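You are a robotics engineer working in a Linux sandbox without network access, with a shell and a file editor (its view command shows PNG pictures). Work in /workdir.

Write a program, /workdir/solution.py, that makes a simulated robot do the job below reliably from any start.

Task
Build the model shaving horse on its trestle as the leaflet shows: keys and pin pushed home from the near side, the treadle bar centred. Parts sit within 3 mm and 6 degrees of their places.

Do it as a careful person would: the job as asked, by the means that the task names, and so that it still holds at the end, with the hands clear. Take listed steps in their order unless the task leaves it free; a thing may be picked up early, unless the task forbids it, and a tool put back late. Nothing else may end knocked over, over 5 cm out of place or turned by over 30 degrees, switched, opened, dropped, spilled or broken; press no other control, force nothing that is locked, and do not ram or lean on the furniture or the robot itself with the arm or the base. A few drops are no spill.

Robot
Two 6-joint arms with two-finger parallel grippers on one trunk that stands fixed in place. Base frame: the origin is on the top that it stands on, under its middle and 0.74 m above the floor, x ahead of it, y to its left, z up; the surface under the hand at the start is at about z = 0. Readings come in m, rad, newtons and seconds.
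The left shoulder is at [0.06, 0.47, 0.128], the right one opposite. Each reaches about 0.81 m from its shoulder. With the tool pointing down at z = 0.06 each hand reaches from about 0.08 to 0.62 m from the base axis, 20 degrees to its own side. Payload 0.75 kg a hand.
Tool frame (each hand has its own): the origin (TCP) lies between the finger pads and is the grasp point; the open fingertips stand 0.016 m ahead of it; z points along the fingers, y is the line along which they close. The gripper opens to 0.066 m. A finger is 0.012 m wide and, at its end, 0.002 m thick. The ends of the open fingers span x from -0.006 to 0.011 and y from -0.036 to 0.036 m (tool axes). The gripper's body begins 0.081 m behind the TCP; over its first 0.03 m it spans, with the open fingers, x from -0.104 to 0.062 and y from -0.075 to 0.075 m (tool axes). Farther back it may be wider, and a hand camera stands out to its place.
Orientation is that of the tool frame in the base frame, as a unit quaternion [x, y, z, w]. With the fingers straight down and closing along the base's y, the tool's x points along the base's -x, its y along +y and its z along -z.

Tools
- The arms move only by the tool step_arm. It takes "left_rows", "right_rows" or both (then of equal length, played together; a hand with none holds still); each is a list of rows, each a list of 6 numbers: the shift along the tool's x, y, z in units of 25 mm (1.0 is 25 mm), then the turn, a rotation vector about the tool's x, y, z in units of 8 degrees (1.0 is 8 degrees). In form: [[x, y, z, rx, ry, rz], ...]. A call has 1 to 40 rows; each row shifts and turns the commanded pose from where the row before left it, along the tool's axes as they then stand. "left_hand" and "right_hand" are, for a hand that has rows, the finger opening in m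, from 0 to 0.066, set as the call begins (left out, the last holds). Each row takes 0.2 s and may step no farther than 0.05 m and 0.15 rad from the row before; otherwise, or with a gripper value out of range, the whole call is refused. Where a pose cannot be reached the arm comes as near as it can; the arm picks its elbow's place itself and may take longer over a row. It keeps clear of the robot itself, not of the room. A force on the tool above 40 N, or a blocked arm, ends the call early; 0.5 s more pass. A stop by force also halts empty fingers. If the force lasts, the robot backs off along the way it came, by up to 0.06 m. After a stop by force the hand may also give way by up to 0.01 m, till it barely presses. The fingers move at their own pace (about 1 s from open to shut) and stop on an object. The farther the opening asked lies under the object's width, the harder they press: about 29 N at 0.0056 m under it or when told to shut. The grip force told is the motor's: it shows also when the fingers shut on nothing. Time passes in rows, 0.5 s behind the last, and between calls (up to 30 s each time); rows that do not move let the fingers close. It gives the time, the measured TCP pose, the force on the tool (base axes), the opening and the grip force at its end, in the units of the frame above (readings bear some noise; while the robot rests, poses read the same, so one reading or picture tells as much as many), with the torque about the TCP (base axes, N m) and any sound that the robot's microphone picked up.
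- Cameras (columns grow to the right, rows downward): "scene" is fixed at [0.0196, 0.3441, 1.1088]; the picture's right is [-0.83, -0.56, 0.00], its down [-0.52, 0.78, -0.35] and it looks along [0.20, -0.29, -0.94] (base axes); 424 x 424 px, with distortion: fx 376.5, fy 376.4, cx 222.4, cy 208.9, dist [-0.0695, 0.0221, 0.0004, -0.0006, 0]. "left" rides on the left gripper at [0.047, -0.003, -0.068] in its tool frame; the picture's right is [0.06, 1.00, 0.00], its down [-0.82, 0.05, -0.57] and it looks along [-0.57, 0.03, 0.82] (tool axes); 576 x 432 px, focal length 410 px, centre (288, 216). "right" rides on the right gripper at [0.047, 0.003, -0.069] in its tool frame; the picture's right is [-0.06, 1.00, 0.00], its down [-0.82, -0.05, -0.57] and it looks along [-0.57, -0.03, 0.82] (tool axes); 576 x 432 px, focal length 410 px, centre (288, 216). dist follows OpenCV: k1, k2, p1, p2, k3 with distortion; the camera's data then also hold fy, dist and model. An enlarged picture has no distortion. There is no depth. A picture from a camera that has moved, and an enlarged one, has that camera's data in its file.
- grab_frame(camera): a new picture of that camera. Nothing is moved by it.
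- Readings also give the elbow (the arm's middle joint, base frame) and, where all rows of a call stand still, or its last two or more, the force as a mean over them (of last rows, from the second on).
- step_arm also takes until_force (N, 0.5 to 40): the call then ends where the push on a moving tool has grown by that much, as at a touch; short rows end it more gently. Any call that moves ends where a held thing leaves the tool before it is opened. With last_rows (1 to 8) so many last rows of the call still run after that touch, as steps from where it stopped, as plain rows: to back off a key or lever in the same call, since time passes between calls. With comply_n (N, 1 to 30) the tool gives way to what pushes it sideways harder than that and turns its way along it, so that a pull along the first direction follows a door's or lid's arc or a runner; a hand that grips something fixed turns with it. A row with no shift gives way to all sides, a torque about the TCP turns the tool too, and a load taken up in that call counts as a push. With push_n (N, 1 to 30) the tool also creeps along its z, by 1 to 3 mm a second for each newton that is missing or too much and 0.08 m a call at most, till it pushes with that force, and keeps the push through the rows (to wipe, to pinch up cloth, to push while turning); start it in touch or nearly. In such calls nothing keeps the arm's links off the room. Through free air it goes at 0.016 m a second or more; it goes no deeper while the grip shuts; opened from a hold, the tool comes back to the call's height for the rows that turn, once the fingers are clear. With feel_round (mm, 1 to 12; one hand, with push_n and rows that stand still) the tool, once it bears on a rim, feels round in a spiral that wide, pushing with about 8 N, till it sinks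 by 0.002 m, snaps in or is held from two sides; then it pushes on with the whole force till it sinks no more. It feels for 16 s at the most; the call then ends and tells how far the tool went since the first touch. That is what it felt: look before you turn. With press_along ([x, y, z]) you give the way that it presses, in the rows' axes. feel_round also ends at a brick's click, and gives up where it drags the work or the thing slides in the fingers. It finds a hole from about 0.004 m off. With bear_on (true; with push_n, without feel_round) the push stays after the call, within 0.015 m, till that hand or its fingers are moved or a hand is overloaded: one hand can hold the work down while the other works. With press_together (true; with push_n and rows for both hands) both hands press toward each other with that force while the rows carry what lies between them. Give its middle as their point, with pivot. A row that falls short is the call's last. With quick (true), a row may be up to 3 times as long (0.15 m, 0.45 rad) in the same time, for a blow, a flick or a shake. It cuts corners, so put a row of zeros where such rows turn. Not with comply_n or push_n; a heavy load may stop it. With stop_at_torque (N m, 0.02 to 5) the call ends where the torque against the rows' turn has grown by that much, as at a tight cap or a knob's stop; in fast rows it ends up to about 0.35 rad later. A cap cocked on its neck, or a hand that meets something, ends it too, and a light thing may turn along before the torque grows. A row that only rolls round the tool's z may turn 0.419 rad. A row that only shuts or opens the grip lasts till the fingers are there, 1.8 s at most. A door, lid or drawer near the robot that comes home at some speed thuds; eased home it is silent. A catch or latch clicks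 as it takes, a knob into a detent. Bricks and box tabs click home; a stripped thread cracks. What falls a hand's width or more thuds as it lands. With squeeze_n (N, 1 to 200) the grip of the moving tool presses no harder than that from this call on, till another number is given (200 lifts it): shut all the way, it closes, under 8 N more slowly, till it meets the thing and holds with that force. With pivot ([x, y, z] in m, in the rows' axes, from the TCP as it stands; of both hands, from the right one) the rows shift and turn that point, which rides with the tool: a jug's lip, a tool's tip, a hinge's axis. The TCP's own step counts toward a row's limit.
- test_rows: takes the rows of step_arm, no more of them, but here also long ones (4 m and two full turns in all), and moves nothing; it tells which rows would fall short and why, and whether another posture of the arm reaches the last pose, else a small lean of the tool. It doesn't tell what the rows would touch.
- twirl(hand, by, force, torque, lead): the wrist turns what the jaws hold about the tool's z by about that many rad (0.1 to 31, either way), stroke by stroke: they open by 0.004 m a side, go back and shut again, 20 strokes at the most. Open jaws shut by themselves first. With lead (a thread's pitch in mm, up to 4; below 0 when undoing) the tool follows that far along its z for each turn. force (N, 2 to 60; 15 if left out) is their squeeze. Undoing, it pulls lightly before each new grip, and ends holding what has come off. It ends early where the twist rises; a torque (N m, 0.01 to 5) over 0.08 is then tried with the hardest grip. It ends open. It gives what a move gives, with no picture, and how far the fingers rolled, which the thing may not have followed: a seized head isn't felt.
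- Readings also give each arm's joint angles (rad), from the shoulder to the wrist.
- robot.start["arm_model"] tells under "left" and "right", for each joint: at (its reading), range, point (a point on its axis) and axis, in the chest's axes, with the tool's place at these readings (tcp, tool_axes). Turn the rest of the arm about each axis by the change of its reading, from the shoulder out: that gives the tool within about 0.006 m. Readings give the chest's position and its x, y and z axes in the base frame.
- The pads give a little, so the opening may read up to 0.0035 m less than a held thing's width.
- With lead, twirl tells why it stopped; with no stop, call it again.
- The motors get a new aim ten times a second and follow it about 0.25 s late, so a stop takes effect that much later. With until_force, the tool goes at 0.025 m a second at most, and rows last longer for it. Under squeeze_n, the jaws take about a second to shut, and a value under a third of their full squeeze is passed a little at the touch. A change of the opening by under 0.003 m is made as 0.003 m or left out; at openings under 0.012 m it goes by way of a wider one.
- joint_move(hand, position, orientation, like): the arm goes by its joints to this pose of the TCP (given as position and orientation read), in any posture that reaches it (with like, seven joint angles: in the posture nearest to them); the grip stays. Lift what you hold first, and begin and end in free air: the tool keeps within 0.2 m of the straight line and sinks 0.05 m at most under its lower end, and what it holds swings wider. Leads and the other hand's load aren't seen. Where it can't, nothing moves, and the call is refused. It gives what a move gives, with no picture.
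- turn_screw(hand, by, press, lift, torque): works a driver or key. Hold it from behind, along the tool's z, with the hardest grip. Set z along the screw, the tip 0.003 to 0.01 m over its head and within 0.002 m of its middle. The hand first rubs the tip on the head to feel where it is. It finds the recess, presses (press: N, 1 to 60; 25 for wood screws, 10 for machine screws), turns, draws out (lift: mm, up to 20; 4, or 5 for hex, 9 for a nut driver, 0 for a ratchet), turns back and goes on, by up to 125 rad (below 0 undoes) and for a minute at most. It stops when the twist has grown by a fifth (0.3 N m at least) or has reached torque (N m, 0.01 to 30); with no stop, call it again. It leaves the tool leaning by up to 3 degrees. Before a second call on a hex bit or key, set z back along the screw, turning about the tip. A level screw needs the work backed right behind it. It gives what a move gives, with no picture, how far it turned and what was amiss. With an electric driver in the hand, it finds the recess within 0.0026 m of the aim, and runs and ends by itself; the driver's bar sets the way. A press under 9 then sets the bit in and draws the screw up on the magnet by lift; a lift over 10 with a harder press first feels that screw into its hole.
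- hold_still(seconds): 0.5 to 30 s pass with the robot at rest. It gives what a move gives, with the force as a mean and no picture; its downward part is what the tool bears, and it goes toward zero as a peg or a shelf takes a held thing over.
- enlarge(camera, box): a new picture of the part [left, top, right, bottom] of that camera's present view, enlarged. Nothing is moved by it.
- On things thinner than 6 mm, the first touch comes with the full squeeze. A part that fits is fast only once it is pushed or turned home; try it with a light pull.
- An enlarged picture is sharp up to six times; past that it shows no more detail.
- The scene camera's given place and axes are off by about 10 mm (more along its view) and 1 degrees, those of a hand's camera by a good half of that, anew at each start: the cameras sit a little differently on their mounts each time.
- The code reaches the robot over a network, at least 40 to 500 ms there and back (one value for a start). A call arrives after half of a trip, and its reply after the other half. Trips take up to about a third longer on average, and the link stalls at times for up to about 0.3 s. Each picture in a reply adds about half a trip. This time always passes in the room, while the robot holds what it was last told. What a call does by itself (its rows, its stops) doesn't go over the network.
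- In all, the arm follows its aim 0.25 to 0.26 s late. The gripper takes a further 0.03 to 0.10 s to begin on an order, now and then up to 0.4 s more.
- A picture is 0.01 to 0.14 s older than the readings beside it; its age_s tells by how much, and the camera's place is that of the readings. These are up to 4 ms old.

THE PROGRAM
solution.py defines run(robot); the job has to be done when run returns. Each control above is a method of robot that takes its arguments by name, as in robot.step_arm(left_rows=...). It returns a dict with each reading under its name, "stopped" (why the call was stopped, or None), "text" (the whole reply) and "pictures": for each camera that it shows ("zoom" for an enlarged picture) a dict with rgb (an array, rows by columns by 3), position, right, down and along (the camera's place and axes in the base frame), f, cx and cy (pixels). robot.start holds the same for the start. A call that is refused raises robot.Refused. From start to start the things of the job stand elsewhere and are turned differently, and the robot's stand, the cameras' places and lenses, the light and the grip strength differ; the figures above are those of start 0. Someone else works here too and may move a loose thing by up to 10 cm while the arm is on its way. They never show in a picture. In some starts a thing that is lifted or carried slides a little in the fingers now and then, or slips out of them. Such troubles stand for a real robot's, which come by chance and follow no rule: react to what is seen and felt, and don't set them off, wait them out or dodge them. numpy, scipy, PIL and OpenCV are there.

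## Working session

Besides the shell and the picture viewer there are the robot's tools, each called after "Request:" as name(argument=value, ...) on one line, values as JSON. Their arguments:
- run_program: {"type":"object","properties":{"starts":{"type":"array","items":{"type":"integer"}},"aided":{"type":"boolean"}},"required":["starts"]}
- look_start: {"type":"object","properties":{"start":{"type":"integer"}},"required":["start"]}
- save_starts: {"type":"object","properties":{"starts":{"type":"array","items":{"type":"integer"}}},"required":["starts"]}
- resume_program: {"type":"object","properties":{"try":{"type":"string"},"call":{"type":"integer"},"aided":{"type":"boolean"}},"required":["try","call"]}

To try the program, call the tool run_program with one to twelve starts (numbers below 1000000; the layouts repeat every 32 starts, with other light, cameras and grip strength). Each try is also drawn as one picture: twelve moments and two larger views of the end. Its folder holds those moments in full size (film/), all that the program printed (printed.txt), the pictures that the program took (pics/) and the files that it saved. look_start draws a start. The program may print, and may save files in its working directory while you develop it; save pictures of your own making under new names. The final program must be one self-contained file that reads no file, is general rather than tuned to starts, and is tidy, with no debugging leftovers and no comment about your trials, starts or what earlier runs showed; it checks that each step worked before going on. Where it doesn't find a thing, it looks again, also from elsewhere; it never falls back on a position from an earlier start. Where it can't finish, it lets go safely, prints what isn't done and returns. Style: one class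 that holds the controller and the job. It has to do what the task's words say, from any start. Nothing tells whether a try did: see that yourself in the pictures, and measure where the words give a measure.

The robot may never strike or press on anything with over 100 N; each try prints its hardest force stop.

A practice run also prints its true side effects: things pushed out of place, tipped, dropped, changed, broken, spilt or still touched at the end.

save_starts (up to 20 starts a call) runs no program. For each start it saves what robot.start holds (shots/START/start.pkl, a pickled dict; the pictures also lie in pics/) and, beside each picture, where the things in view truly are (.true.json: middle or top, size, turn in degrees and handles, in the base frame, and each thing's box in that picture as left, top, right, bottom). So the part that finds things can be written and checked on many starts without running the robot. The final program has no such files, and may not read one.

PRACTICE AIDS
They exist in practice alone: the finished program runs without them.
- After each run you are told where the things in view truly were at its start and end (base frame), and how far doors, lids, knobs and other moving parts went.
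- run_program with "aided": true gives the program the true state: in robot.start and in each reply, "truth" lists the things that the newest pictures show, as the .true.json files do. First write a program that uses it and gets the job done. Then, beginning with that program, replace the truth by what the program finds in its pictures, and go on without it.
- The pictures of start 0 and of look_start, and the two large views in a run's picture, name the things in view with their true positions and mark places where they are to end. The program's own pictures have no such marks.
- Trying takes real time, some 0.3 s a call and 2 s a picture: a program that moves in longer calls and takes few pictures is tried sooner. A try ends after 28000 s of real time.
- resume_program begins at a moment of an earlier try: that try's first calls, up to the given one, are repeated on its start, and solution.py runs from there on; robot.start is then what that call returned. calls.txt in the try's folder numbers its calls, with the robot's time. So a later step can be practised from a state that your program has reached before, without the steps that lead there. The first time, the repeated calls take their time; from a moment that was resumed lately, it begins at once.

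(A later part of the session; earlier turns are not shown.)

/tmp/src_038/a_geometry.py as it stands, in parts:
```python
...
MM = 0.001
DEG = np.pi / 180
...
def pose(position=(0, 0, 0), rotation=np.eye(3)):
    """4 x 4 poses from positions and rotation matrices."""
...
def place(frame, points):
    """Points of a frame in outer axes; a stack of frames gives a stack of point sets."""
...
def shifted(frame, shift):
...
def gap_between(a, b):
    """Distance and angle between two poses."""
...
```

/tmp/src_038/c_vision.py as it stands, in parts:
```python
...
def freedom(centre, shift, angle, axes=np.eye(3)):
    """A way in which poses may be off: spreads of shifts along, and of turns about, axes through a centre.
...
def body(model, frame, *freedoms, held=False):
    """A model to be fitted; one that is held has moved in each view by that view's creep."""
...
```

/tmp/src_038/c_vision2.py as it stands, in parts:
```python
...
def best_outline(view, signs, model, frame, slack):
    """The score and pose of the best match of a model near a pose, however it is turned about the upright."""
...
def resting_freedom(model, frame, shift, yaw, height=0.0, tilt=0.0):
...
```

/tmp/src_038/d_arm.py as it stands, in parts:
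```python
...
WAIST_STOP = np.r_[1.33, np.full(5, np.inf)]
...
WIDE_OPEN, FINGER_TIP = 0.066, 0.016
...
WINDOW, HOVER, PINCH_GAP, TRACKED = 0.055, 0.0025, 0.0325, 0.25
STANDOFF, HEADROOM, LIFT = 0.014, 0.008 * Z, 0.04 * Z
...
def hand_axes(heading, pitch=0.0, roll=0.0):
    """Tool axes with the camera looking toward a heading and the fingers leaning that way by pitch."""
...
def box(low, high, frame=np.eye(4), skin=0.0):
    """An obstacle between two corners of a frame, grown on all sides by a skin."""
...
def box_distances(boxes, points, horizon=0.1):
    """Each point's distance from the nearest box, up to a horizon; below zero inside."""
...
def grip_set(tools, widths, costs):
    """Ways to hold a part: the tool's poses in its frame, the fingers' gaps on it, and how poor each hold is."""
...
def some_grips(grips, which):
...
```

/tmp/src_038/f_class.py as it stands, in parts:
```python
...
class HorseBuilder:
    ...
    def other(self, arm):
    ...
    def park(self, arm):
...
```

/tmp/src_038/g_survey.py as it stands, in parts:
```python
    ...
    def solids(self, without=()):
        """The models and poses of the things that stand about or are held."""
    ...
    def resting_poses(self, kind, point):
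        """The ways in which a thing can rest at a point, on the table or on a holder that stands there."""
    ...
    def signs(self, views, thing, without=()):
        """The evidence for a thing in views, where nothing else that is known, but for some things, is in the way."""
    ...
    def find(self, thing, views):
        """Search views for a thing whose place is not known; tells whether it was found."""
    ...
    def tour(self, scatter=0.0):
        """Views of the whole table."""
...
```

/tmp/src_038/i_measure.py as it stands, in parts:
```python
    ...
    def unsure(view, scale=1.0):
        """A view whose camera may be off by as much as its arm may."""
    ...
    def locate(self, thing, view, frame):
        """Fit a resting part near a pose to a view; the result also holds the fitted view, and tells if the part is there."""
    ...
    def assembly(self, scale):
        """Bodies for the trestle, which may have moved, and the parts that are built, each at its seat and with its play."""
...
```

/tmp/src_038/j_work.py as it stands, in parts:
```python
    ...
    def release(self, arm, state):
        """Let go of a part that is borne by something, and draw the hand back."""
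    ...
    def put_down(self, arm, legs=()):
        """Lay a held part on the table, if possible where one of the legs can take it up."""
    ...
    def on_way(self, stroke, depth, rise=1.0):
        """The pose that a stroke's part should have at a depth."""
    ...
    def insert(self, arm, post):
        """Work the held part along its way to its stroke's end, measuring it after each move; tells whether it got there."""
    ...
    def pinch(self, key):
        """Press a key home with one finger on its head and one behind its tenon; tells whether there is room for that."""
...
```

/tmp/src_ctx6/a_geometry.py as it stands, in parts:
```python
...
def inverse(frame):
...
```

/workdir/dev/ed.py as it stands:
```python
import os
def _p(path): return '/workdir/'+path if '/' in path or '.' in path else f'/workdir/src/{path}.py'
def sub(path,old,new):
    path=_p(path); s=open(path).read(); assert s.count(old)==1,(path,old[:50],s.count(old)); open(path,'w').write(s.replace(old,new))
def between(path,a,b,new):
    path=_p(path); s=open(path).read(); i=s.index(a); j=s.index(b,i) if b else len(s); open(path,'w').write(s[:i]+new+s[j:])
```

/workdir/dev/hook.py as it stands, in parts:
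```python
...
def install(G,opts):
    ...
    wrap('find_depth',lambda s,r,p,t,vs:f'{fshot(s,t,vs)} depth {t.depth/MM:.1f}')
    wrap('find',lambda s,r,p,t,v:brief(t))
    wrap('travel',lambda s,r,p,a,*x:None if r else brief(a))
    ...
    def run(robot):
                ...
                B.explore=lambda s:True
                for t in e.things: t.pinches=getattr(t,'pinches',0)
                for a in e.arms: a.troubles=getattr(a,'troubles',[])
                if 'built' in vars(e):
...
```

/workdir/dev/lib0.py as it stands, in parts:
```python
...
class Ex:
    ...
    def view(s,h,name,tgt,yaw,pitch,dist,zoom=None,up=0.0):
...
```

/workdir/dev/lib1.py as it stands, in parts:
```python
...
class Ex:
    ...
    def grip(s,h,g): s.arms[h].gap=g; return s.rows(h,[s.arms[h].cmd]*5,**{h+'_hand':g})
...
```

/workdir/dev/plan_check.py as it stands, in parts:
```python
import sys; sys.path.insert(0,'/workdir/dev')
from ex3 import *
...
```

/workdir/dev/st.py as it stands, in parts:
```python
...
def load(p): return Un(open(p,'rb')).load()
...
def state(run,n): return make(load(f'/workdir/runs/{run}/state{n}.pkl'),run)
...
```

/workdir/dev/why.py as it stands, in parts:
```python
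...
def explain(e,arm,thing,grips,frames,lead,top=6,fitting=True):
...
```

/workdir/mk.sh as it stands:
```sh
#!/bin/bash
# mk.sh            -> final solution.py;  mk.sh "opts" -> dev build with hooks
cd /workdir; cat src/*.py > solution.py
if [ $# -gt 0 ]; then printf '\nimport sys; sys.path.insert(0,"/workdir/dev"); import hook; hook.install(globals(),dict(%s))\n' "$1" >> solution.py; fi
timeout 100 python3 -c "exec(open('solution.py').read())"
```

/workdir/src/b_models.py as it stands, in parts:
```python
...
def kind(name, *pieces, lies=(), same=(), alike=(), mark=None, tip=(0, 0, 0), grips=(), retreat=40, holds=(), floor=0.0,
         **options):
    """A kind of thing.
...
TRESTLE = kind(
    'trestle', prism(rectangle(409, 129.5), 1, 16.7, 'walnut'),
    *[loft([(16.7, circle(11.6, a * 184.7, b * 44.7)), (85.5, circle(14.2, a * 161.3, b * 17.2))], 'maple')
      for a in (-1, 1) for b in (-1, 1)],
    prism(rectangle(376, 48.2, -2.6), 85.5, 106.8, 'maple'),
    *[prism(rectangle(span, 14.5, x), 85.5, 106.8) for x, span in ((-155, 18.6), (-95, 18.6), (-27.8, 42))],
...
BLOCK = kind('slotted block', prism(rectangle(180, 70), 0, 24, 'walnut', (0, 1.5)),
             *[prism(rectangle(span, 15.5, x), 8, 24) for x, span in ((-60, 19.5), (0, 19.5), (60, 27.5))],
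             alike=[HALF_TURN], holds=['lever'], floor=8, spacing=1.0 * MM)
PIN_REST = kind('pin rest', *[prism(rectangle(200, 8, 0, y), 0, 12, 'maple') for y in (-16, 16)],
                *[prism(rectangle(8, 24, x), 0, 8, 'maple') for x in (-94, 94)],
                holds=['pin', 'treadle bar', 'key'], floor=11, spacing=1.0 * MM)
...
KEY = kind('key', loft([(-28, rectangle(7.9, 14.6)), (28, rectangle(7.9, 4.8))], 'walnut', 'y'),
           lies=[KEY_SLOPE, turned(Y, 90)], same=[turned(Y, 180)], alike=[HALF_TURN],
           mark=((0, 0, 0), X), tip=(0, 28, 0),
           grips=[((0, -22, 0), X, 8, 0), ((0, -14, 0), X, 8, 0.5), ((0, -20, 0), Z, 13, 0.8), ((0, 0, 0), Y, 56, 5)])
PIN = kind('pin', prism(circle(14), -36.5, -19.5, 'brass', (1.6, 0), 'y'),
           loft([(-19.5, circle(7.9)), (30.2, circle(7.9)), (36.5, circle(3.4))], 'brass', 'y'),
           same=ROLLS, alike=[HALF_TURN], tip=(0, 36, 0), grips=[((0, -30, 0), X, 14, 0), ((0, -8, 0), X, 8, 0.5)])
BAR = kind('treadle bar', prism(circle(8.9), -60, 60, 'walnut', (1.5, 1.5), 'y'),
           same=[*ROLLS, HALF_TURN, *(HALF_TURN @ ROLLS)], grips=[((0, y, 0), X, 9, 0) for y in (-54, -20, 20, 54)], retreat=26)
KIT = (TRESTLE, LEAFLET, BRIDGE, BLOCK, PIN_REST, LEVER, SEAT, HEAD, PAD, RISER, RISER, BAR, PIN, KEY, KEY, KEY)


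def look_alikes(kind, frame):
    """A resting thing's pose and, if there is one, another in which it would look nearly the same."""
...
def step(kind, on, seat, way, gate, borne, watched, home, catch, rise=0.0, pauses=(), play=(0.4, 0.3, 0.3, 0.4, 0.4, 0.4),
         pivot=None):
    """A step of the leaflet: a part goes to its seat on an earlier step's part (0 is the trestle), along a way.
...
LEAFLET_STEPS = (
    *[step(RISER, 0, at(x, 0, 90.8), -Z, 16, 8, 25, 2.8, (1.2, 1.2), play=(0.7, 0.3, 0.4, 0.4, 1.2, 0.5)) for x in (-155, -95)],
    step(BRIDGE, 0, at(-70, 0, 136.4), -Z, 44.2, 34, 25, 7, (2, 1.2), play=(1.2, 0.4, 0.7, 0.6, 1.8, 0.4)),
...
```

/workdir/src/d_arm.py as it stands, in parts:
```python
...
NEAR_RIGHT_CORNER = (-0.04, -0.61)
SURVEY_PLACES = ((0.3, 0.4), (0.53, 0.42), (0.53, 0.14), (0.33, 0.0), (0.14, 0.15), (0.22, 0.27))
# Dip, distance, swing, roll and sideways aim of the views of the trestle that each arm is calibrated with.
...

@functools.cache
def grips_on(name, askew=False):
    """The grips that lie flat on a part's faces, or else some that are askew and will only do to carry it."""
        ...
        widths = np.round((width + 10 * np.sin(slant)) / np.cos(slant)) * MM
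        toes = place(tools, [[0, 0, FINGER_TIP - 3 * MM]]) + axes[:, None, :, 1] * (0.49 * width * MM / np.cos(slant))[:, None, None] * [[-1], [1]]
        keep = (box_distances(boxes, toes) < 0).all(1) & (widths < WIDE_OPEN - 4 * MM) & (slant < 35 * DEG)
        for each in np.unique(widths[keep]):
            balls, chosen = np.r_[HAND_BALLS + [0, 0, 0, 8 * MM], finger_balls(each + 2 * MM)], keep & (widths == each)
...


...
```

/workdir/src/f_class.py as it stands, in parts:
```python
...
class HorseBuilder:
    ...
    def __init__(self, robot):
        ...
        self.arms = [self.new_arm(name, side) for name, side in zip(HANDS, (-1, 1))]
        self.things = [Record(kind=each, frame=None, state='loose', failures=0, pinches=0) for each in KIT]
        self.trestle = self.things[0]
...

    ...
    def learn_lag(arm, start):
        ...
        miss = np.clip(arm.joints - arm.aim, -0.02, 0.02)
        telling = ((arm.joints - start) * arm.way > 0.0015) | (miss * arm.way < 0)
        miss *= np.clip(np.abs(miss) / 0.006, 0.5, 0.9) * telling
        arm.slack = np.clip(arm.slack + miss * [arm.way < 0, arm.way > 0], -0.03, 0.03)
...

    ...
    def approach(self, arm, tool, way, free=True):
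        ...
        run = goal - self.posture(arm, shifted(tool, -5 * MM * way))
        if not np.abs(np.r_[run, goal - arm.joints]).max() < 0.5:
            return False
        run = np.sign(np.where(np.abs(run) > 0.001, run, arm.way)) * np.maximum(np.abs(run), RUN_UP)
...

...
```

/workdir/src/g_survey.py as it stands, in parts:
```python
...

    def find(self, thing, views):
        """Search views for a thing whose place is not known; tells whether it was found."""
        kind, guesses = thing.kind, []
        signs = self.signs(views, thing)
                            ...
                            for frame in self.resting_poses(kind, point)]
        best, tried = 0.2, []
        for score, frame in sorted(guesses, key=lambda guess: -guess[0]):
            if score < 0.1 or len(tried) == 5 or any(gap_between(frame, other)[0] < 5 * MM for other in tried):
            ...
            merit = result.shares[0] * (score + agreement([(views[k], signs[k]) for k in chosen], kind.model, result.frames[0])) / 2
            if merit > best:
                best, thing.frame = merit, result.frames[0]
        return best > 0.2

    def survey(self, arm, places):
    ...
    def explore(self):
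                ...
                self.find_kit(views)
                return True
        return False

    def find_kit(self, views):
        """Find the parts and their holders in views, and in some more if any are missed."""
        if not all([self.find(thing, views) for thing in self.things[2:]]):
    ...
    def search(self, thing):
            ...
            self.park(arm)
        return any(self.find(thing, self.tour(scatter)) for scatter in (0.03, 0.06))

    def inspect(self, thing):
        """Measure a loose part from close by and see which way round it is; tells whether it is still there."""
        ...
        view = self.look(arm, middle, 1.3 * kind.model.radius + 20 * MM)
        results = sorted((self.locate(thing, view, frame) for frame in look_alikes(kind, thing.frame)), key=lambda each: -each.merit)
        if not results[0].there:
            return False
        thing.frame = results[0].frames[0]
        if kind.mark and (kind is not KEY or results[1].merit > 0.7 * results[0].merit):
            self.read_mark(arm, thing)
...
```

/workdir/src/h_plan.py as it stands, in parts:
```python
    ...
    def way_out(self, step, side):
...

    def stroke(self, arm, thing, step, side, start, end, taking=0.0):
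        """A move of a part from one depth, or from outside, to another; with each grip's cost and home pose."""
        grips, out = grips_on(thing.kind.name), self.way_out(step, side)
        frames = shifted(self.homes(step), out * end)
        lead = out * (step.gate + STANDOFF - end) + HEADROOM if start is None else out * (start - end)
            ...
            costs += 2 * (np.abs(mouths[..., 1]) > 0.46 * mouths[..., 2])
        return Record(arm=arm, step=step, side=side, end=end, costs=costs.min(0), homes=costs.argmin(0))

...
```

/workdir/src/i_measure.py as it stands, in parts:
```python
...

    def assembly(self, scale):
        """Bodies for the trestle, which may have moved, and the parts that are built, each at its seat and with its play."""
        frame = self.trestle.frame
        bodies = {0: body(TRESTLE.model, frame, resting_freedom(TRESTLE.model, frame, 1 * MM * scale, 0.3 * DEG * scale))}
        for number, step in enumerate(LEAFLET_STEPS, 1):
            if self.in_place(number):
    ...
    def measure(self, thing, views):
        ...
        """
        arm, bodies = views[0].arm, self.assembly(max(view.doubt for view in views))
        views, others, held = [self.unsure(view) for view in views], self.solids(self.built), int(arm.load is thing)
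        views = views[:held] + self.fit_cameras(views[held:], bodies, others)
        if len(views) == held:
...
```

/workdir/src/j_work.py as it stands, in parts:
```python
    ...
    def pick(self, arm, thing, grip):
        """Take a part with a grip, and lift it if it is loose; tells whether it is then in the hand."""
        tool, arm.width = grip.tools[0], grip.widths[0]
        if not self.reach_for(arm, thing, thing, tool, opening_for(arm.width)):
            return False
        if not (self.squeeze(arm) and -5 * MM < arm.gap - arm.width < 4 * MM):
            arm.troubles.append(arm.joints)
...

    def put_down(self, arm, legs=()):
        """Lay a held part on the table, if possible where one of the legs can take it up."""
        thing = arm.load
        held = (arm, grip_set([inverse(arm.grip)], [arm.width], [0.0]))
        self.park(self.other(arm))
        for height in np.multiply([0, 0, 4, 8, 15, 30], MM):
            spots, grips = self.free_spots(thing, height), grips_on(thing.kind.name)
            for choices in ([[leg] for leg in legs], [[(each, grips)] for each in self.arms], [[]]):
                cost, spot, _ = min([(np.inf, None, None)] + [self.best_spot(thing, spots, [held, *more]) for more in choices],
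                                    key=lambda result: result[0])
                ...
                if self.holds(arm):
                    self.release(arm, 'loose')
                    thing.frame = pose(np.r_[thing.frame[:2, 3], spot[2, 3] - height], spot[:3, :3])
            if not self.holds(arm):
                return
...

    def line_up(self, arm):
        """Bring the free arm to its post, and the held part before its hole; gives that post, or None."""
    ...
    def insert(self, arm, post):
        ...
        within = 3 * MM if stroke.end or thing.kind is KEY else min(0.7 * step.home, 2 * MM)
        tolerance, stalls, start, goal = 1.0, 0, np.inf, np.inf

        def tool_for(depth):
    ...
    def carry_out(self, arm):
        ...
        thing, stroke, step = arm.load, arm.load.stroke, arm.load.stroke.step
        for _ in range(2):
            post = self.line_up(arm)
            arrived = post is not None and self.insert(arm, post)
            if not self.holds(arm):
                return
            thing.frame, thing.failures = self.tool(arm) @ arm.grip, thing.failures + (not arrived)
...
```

```bash
cd /workdir; cat > /tmp/e.py <<'E'
import sys; sys.path.insert(0,'/workdir/dev')
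from ed import *
# finder
sub('d_arm',"(0.14, 0.15), (0.22, 0.27))","(0.14, 0.15), (0.08, 0.28), (0.22, 0.27))")
sub('g_survey','''    def find(self, thing, views):
        """Search views for a thing whose place is not known; tells whether it was found."""
''','''    def find(self, thing, views, lenient=False):
        """Search views for a thing whose place is not known; tells whether it was found.

        Slender things are borne out less well than bulky ones, and places that have proved wrong count for less.
        """
''')
sub('g_survey',"        best, tried = 0.2, []\n","        best, tried = 0.2 if lenient or kind.name in SLENDER else 0.42, []\n")
sub('g_survey','''            if merit > best:
                best, thing.frame = merit, result.frames[0]
        return best > 0.2
''','''            merit *= 0.7 ** sum(gap_between(result.frames[0], wrong)[0] < 25 * MM for wrong in thing.not_at)
            if merit > best:
                best, thing.frame = merit, result.frames[0]
        return thing.frame is not None
''')
sub('g_survey',"return any(self.find(thing, self.tour(scatter)) for scatter in (0.03, 0.06))","return self.find(thing, self.tour(0.03)) or self.find(thing, self.tour(0.06), True)")
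sub('b_models',"PIN, KEY, KEY, KEY)\n","PIN, KEY, KEY, KEY)\nSLENDER = [each.name for each in (BLOCK, PIN_REST, BAR, PIN, KEY)]\n")
sub('f_class',"failures=0, pinches=0)","failures=0, pinches=0, not_at=[])")
between('g_survey',"        results = sorted((self.locate(","        thing.frame = results[0].frames[0]\n","""        results = self.locate_alikes(thing, view, thing.frame)
        if results[0].share < 0.65 and len(kind.rests) > 1:
            sign = self.signs([view], thing)[0]
            others = [self.locate_alikes(thing, view, best_outline(view, sign, kind.model, rest, 8 * MM)[1])
                      for rest in self.resting_poses(kind, middle)]
            results = max([results, *others], key=lambda each: each[0].there * each[0].merit * (1 + 0.15 * (each is results)))
        if not results[0].there:
            thing.not_at.append(thing.frame)
            return False
""")
sub('g_survey',"    def inspect(self, thing):",'''    def locate_alikes(self, thing, view, frame):
        """The fits of a part near a pose, and near one that looks alike, to a view; the better one first."""
        return sorted((self.locate(thing, view, each) for each in look_alikes(thing.kind, frame)), key=lambda each: -each.merit)

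    def inspect(self, thing):''')
# waist
sub('f_class',"        telling = ((arm.joints - start) * arm.way > 0.0015) | (miss * arm.way < 0)\n","        telling = (((arm.joints - start) * arm.way > 0.0015) | (miss * arm.way < 0)) & (arm.aim < WAIST_STOP - 0.005)\n")
sub('f_class',"        if not np.abs(np.r_[run, goal - arm.joints]).max() < 0.5:\n","        if not np.abs(np.r_[run, goal - arm.joints]).max() < 0.5 or np.any(goal > WAIST_STOP + 0.01):\n")
# pushed trestle
sub('i_measure','''    def assembly(self, scale):
        """Bodies for the trestle, which may have moved, and the parts that are built, each at its seat and with its play."""
        frame = self.trestle.frame
        bodies = {0: body(TRESTLE.model, frame, resting_freedom(TRESTLE.model, frame, 1 * MM * scale, 0.3 * DEG * scale))}
''','''    def assembly(self, scale, pushed):
        """Bodies for the trestle, which may have moved or been pushed across, and the built parts, each with its play."""
        frame = self.trestle.frame
        shift = [scale * MM, (4 if pushed else scale) * MM, 0]
        slide = freedom(place(frame, TRESTLE.model.middle), shift, Z * 0.3 * DEG * scale, frame[:3, :3])
        bodies = {0: body(TRESTLE.model, frame, slide)}
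''')
sub('i_measure','''        arm, bodies = views[0].arm, self.assembly(max(view.doubt for view in views))
        views, others, held = [self.unsure(view) for view in views], self.solids(self.built), int(arm.load is thing)
''','''        arm, step, held = views[0].arm, thing.stroke.step, int(thing.state == 'held')
        pushed = held and step.level and thing.depth < step.gate + 2 * HOVER and views[1].doubt == TRACKED
        bodies, others = self.assembly(max(view.doubt for view in views), pushed), self.solids(self.built)
        views = [self.unsure(view) for view in views]
''')
# slips
sub('h_plan','''    def stroke(self, arm, thing, step, side, start, end, taking=0.0):
        """A move of a part from one depth, or from outside, to another; with each grip's cost and home pose."""
        grips, out = grips_on(thing.kind.name), self.way_out(step, side)
''','''    def stroke(self, arm, thing, step, side, start, end, taking=0.0, grips=None):
        """A move of a part from one depth, or from outside, to another; with each grip's cost and best home pose."""
        grips, out = grips or grips_on(thing.kind.name), self.way_out(step, side)
''')
sub('h_plan',"end=end, costs=costs.min(0)","end=end, table=costs, costs=costs.min(0)")
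sub('d_arm','''@functools.cache
def grips_on''','''def pinched(kind, tools, spans, depth):
    """Whether both pads, so far apart, still bear on a part at some depth behind their ends."""
    toes = place(tools, [[0, 0, FINGER_TIP - depth]]) + tools[:, None, :3, 1] * spans[:, None, None] * [[-0.49], [0.49]]
    return np.all(box_distances([box(*ends) for ends in kind.model.bounds], toes) < 0, 1)


@functools.cache
def grips_on''')
between('d_arm',"        toes = place(tools, [[0, 0, FINGER_TIP - 3 * MM]])","        for each in np.unique(widths[keep])","""        keep = pinched(kind, tools, width * MM / np.cos(slant), 3 * MM) & (widths < WIDE_OPEN - 4 * MM) & (slant < 35 * DEG)
""")
sub('j_work',"        tool, arm.width = grip.tools[0], grip.widths[0]\n","        tool, arm.width, arm.planned = grip.tools[0], grip.widths[0], grip.tools[0]\n")
sub('j_work',"arm.gap - arm.width < 4 * MM","arm.gap - arm.width < 1.8 * MM")
sub('j_work',"    def line_up(self, arm):",'''    def well_held(self, arm, anew=False):
        """Whether a part that may have slid in the fingers can still make its stroke, if anew to any of its home poses."""
        thing, stroke, tool = arm.load, arm.load.stroke, inverse(arm.grip)
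        if thing.depth < stroke.step.gate or np.all(np.less(gap_between(tool, arm.planned), (3 * MM, 4 * DEG))):
            return True
        grips = grip_set([tool], [arm.width], [0.0])
        costs = self.stroke(arm, thing, stroke.step, stroke.side, None, stroke.end, grips=grips).table[:, 0]
        stroke.home = costs.argmin() if anew else stroke.home
        return costs[stroke.home] < np.inf and pinched(thing.kind, grips.tools, grips.widths / 2, 4.5 * MM)[0]

    def line_up(self, arm):''')
sub('j_work','''        for _ in range(2):
            post = self.line_up(arm)
''','''        for _ in range(2):
            if not self.well_held(arm, True):
                break
            post = self.line_up(arm)
''')
sub('j_work','''        tolerance, stalls, start, goal = 1.0, 0, np.inf, np.inf
''','''        tolerance, stalls, start, goal, stand = 1.0, 0, np.inf, np.inf, self.trestle.frame
''')
sub('j_work','''                return True
            goal = max(goal, stroke.end)
''','''                return True
            if gap_between(stand, self.trestle.frame)[0] > 12 * MM or not self.well_held(arm):
                return False
            goal = max(goal, stroke.end)
''')
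between('j_work',"    def put_down(self, arm, legs=()):","            for choices in (",'''    def put_down(self, arm, legs=()):
        """Lay a held part on the table, if possible where one of the legs can take it up, and at worst just as it hangs."""
        thing, hanging = arm.load, pose(rotation=hand_axes(0)) @ arm.grip
        hanging = shifted(hanging, -Z * min(place(hanging, thing.kind.model.corners)[:, 2].min(), -FINGER_TIP))
        held, grips = (arm, grip_set([inverse(arm.grip)], [arm.width], [0.0])), grips_on(thing.kind.name)
        self.park(self.other(arm))
        for height, rests in [*[(each * MM, None) for each in (0, 0, 4, 8, 15)], *[(2 * MM, [hanging])] * 3]:
            spots = self.free_spots(thing, height, rests)
''')
sub('j_work',"self.release(arm, 'loose')","self.release(arm, 'lost' if rests else 'loose')")
sub('j_work',"spot[2, 3] - height], spot[:3, :3])\n","spot[2, 3] - height], spot[:3, :3])\n")
E
python3 /tmp/e.py; sed -i "s/for t in e.things: t.pinches=getattr(t,'pinches',0)/for t in e.things: t.pinches=getattr(t,'pinches',0); t.not_at=getattr(t,'not_at',[])/" dev/hook.py; sed -i "s/    for a in e.arms: a.troubles=getattr(a,'troubles',\[\])/&\n    for t in e.things: t.not_at=getattr(t,'not_at',[])/" dev/st.py; sed -i "s/    wrap('find',lambda s,r,p,t,v:brief(t))/    wrap('find',lambda s,r,p,t,*v:brief(t)); wrap('well_held',lambda s,r,p,a,*x:None if r and G['gap_between'](G['inverse'](a.grip),a.planned)[0]<.003 else tw(a.planned,G['inverse'](a.grip)))/" dev/hook.py; grep -n "def freedom" -A8 src/c_vision.py; grep -n "def gap_between" -A6 src/a_geometry.py;  grep -n "def place" -A8 src/a_geometry.py; cat /tmp/fm.txt | tail -n +8
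```

```text
118:def freedom(centre, shift, angle, axes=np.eye(3)):
119-    """A way in which poses may be off: spreads of shifts along, and of turns about, axes through a centre.
120-
121-    Its amounts, counted in those spreads, are how far they are taken to be off.
122-    """
123-    return Record(centre=np.array(centre), basis=block_diag(axes * shift, axes * angle), amounts=np.zeros(6))
124-
125-
126-def moved(frame, *freedoms):
--
133:def freedoms_of(items):
134-    return list({id(each): each for item in items for each in item.freedoms}.values())
135-
136-
137-def set_amounts(freedoms, amounts):
138-    for each, six in zip(freedoms, amounts.reshape(-1, 6)):
139-        each.amounts = six
140-
141-
80:def gap_between(a, b):
81-    """Distance and angle between two poses."""
82-    twist = twist_between(a, b)
83-    return length(twist[..., :3], axis=-1), length(twist[..., 3:], axis=-1)
84-
85-
86-def nudged(frame, twist):
53:def place(frame, points):
54-    """Points of a frame in outer axes; a stack of frames gives a stack of point sets."""
55-    origin = frame[:3, 3] if frame.ndim == 2 else frame[..., None, :3, 3]
56-    return np.asarray(points, float) @ np.swapaxes(frame[..., :3, :3], -1, -2) + origin
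57-
58-
59-def flat_pose(x, y, yaw, z=0.0):
60-    return pose((x, y, z), spin(Z, yaw))
61-
```

```bash
cd /workdir; pkill -f fm.py; cat /tmp/fm.txt | tail -n +8; cat > /tmp/a.py <<'E'
import sys; sys.path.insert(0,'/workdir/dev')
from st import *
import time
for run,n,k in (('038_start191',910,10),('038_start179',159,2),('038_start164',190,2)):
    e=state(run,n); step=LEAFLET_STEPS[k-1]; th=[t for t in e.things if t.kind is step.kind and t.state!='built'][0]
    for f in look_alikes(th.kind,th.frame):
        th.frame=f; t0=time.time(); p=e.plan(th,e.first_strokes(th,step))
        print(run,p.arm.name,f'{p.cost:.1f}',p.stroke and p.stroke.end,p.grip.tools[0][:3,3]*1000,p.grip.widths,f'{time.time()-t0:.0f}s')
    if p.stroke and k==10:
        th.stroke,th.depth=p.stroke,p.stroke.end; th.frame=e.on_way(p.stroke,th.depth); th.state='started'; e.reach_for=lambda *a:print('pinch',a[0].name); print(e.pinch(th))
E
OMP_NUM_THREADS=1 timeout 300 python3 /tmp/a.py
```

```text
038_start190 bri:79 slo:46 pin:53 lev:72 sea:68 hea:61 pad:75 ris:62 ris:33 tre:49 pin:45 key:69 key:67 key:42
038_start191 right 17.8 None [  0. -22.  13.] [0.01] 2s
038_start191 right 17.6 None [  0.   -25.36  12.56] [0.01] 2s
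038_start179 left 4.5 None [-6.94  0.   34.09] [0.04] 5s
038_start179 left 4.9 None [ 6.94  0.   34.09] [0.04] 2s
038_start164 left 4.9 None [-6.47  0.   32.32] [0.04] 3s
038_start164 left 5.4 None [ 6.47  0.   32.32] [0.04] 2s
```

```bash
cd /workdir; cat > /tmp/a.py <<'E'
import sys; sys.path.insert(0,'/workdir/dev')
from st import *
from why import explain
np.set_printoptions(precision=1)
e=state('038_start191',910); step=LEAFLET_STEPS[9]; th=[t for t in e.things if t.kind is step.kind and t.state!='built'][0]; g=grips_on('key')
for s in e.first_strokes(th,step):
    b=s.costs.argmin(); print(s.arm.name,s.end,np.isfinite(s.costs).sum(),f'{s.costs[b]:.1f}',g.tools[b][:3,3]*1000,g.tools[b][:3,2],g.widths[b])
out=e.way_out(step,1)
g8=some_grips(g,g.widths<.009)
for end in (.009,.015):
  for arm in e.arms: explain(e,arm,th,g8,shifted(e.homes(step),out*end),out*(step.gate+STANDOFF-end)+HEADROOM,2)
print(th.frame[:3,3], e.parts[6].frame[:3,3])
E
OMP_NUM_THREADS=1 timeout 300 python3 /tmp/a.py
```

```text
left 0.0 0 inf [  0. -22.   0.] [0. 1. 0.] 0.008
right 0.0 0 inf [  0. -22.   0.] [0. 1. 0.] 0.008
left 0.009000000000000001 0 inf [  0. -22.   0.] [0. 1. 0.] 0.008
right 0.009000000000000001 0 inf [  0. -22.   0.] [0. 1. 0.] 0.008
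left 0.015 8 7.9 [  0.  -18.5  -6.1] [ 0.  -0.5  0.9] 0.008
right 0.015 14 9.2 [  9.1 -25.2   0. ] [-0.9  0.5  0. ] 0.013000000000000001
left 260 reachable
 m-2.3 at[  0.  -15.5 -11.3] z[ 0.6 -0.1 -0.8] w8 jr0.128 q[ 1.   0.6  0.9 -0.4  1.2 -2.3] sm1 body[34.8 35.3 34.8 32.9 34.1] (0) fing[ 2.6 10.4 -2.3 24.7 11.9]
 m-2.3 at[  0.  -15.5 -11.3] z[ 0.6 -0.1 -0.8] w8 jr0.054 q[ 1.   0.6  0.9 -0.4  1.2  0.9] sm1 body[34.7 35.2 34.7 28.4 33.9] (20) fing[ 2.6 10.4 -2.3 24.7 11.9]
right 212 reachable
 m-3.8 at[  0.  -16.4  -4.3] z[ 0.8 -0.2 -0.5] w8 jr0.044 q[ 1.2  0.8  0.8 -1.1  1.4  1.5] sm1 body[28.  32.6 28.   6.1 16.7] (20) fing[ 1.2  0.6 -3.8  0.8 -3.7]
 m-3.8 at[  0.  -16.4   4.3] z[ 0.8 -0.2 -0.5] w8 jr0.044 q[ 1.2  0.8  0.8 -1.1  1.4  1.5] sm1 body[28.  32.6 28.   6.1 16.7] (20) fing[ 1.2  0.6 -3.8  0.8 -3.7]
left 260 reachable
 m1.4 at[  0.  -18.5  -6.1] z[ 0.6 -0.1 -0.8] w8 jr0.046 q[ 1.   0.6  0.8 -0.4  1.2  0.9] sm1 body[34.4 34.9 34.4 22.5 29.3] (20) fing[ 4.8  8.5  1.4 22.  12.1]
 m1.4 at[  0.  -18.5   6.1] z[ 0.6 -0.1 -0.8] w8 jr0.046 q[ 1.   0.6  0.8 -0.4  1.2  0.9] sm1 body[34.4 34.9 34.4 22.5 29.3] (20) fing[ 4.8  8.5  1.4 22.  12.1]
right 212 reachable
 m-3.5 at[  0.  -17.1   4.9] z[ 0.7 -0.2 -0.6] w8 jr0.084 q[ 1.2  0.8  0.7 -0.9  1.4 -1.7] sm1 body[26.1 32.4 26.1 25.5 22.7] (15) fing[ 2.5  1.1 -3.5  7.2  1.2]
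 m-3.5 at[  0.  -17.1  -4.9] z[ 0.7 -0.2 -0.6] w8 jr0.084 q[ 1.2  0.8  0.7 -0.9  1.4 -1.7] sm1 body[26.1 32.4 26.1 25.5 22.7] (15) fing[ 2.5  1.1 -3.5  7.2  1.2]
[ 0.2 -0.2  0. ] [0.4 0.  0. ]
```

```bash
cd /workdir; python3 - <<'E'
import sys; sys.path.insert(0,'/workdir/dev')
from ed import *
sub('b_models',"""grips=[((0, -22, 0), X, 8, 0), ((0, -14, 0), X, 8, 0.5), ((0, -20, 0), Z, 13, 0.8), ((0, 0, 0), Y, 56, 5)])""","""grips=[((0, -22, 0), X, 8, 0), ((0, -14, 0), X, 8, 0.5), ((0, -26, 0), X, 8, 2), ((0, -20, 0), Z, 13, 0.8),
                  ((0, 0, 0), Y, 56, 5)])""")
E
cat > /tmp/a.py <<'E'
import sys; sys.path.insert(0,'/workdir/dev')
from st import *
np.set_printoptions(precision=1)
e=state('038_start191',910); step=LEAFLET_STEPS[9]; th=[t for t in e.things if t.kind is step.kind and t.state!='built'][0]; g=grips_on('key')
S=e.first_strokes(th,step)
for s in S:
    if s.end>.01:
      for b in np.argsort(s.costs)[:12:2]: print(s.arm.name,s.end,f'{s.costs[b]:.1f}',g.tools[b][:3,3]*1000,g.tools[b][:3,2],g.widths[b])
spots=e.free_spots(th)
for leg in e.finishing_legs(th,S):
    c,spot,gr=e.best_spot(th,spots,[leg]); print(leg[0].name,c,None if spot is None else (spot[:3,3],gr.tools[0][:3,3]*1000))
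p=e.plan(th,S); print(p.cost,p.arm.name)
E
OMP_NUM_THREADS=1 timeout 300 python3 /tmp/a.py
```

```text
left 0.015 7.9 [  0.  -18.5  -6.1] [ 0.  -0.5  0.9] 0.008
left 0.015 10.9 [  0.  -20.7   9.1] [ 0.  -0.5 -0.9] 0.008
left 0.015 11.2 [  0.  -19.5  11.3] [ 0.  -0.5 -0.9] 0.008
left 0.015 11.3 [  0.  -18.5   6.1] [ 0.  -0.5 -0.9] 0.008
left 0.015 12.7 [ 10.1 -22.7   0. ] [-1.   0.3  0. ] 0.013000000000000001
left 0.015 13.0 [ 12.6 -23.4   0. ] [-1.   0.3  0. ] 0.013000000000000001
right 0.015 9.2 [  9.1 -25.2   0. ] [-0.9  0.5  0. ] 0.013000000000000001
right 0.015 9.4 [-11.3 -26.5   0. ] [0.9 0.5 0. ] 0.013000000000000001
right 0.015 9.9 [ -8.3 -26.4   0. ] [0.8 0.6 0. ] 0.013000000000000001
right 0.015 10.1 [-10.3 -27.9   0. ] [0.8 0.6 0. ] 0.013000000000000001
right 0.015 10.5 [ -9.7 -24.    0. ] [0.9 0.4 0. ] 0.013000000000000001
right 0.015 10.7 [ 12. -25.   0.] [-0.9  0.4  0. ] 0.013000000000000001
left 11.95317722760729 (array([0.3, 0.3, 0. ]), array([  0. , -19.5,  11.3]))
right 11.715644685985565 (array([ 0.4, -0.5,  0. ]), array([ 11.3, -26.5,   0. ]))
17.006783031137473 right
```

```bash
cd /workdir
rm -f /tmp/stop /tmp/kill; ./mk.sh "tmax=3600,fails=9"
```

```text
(no output)
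```

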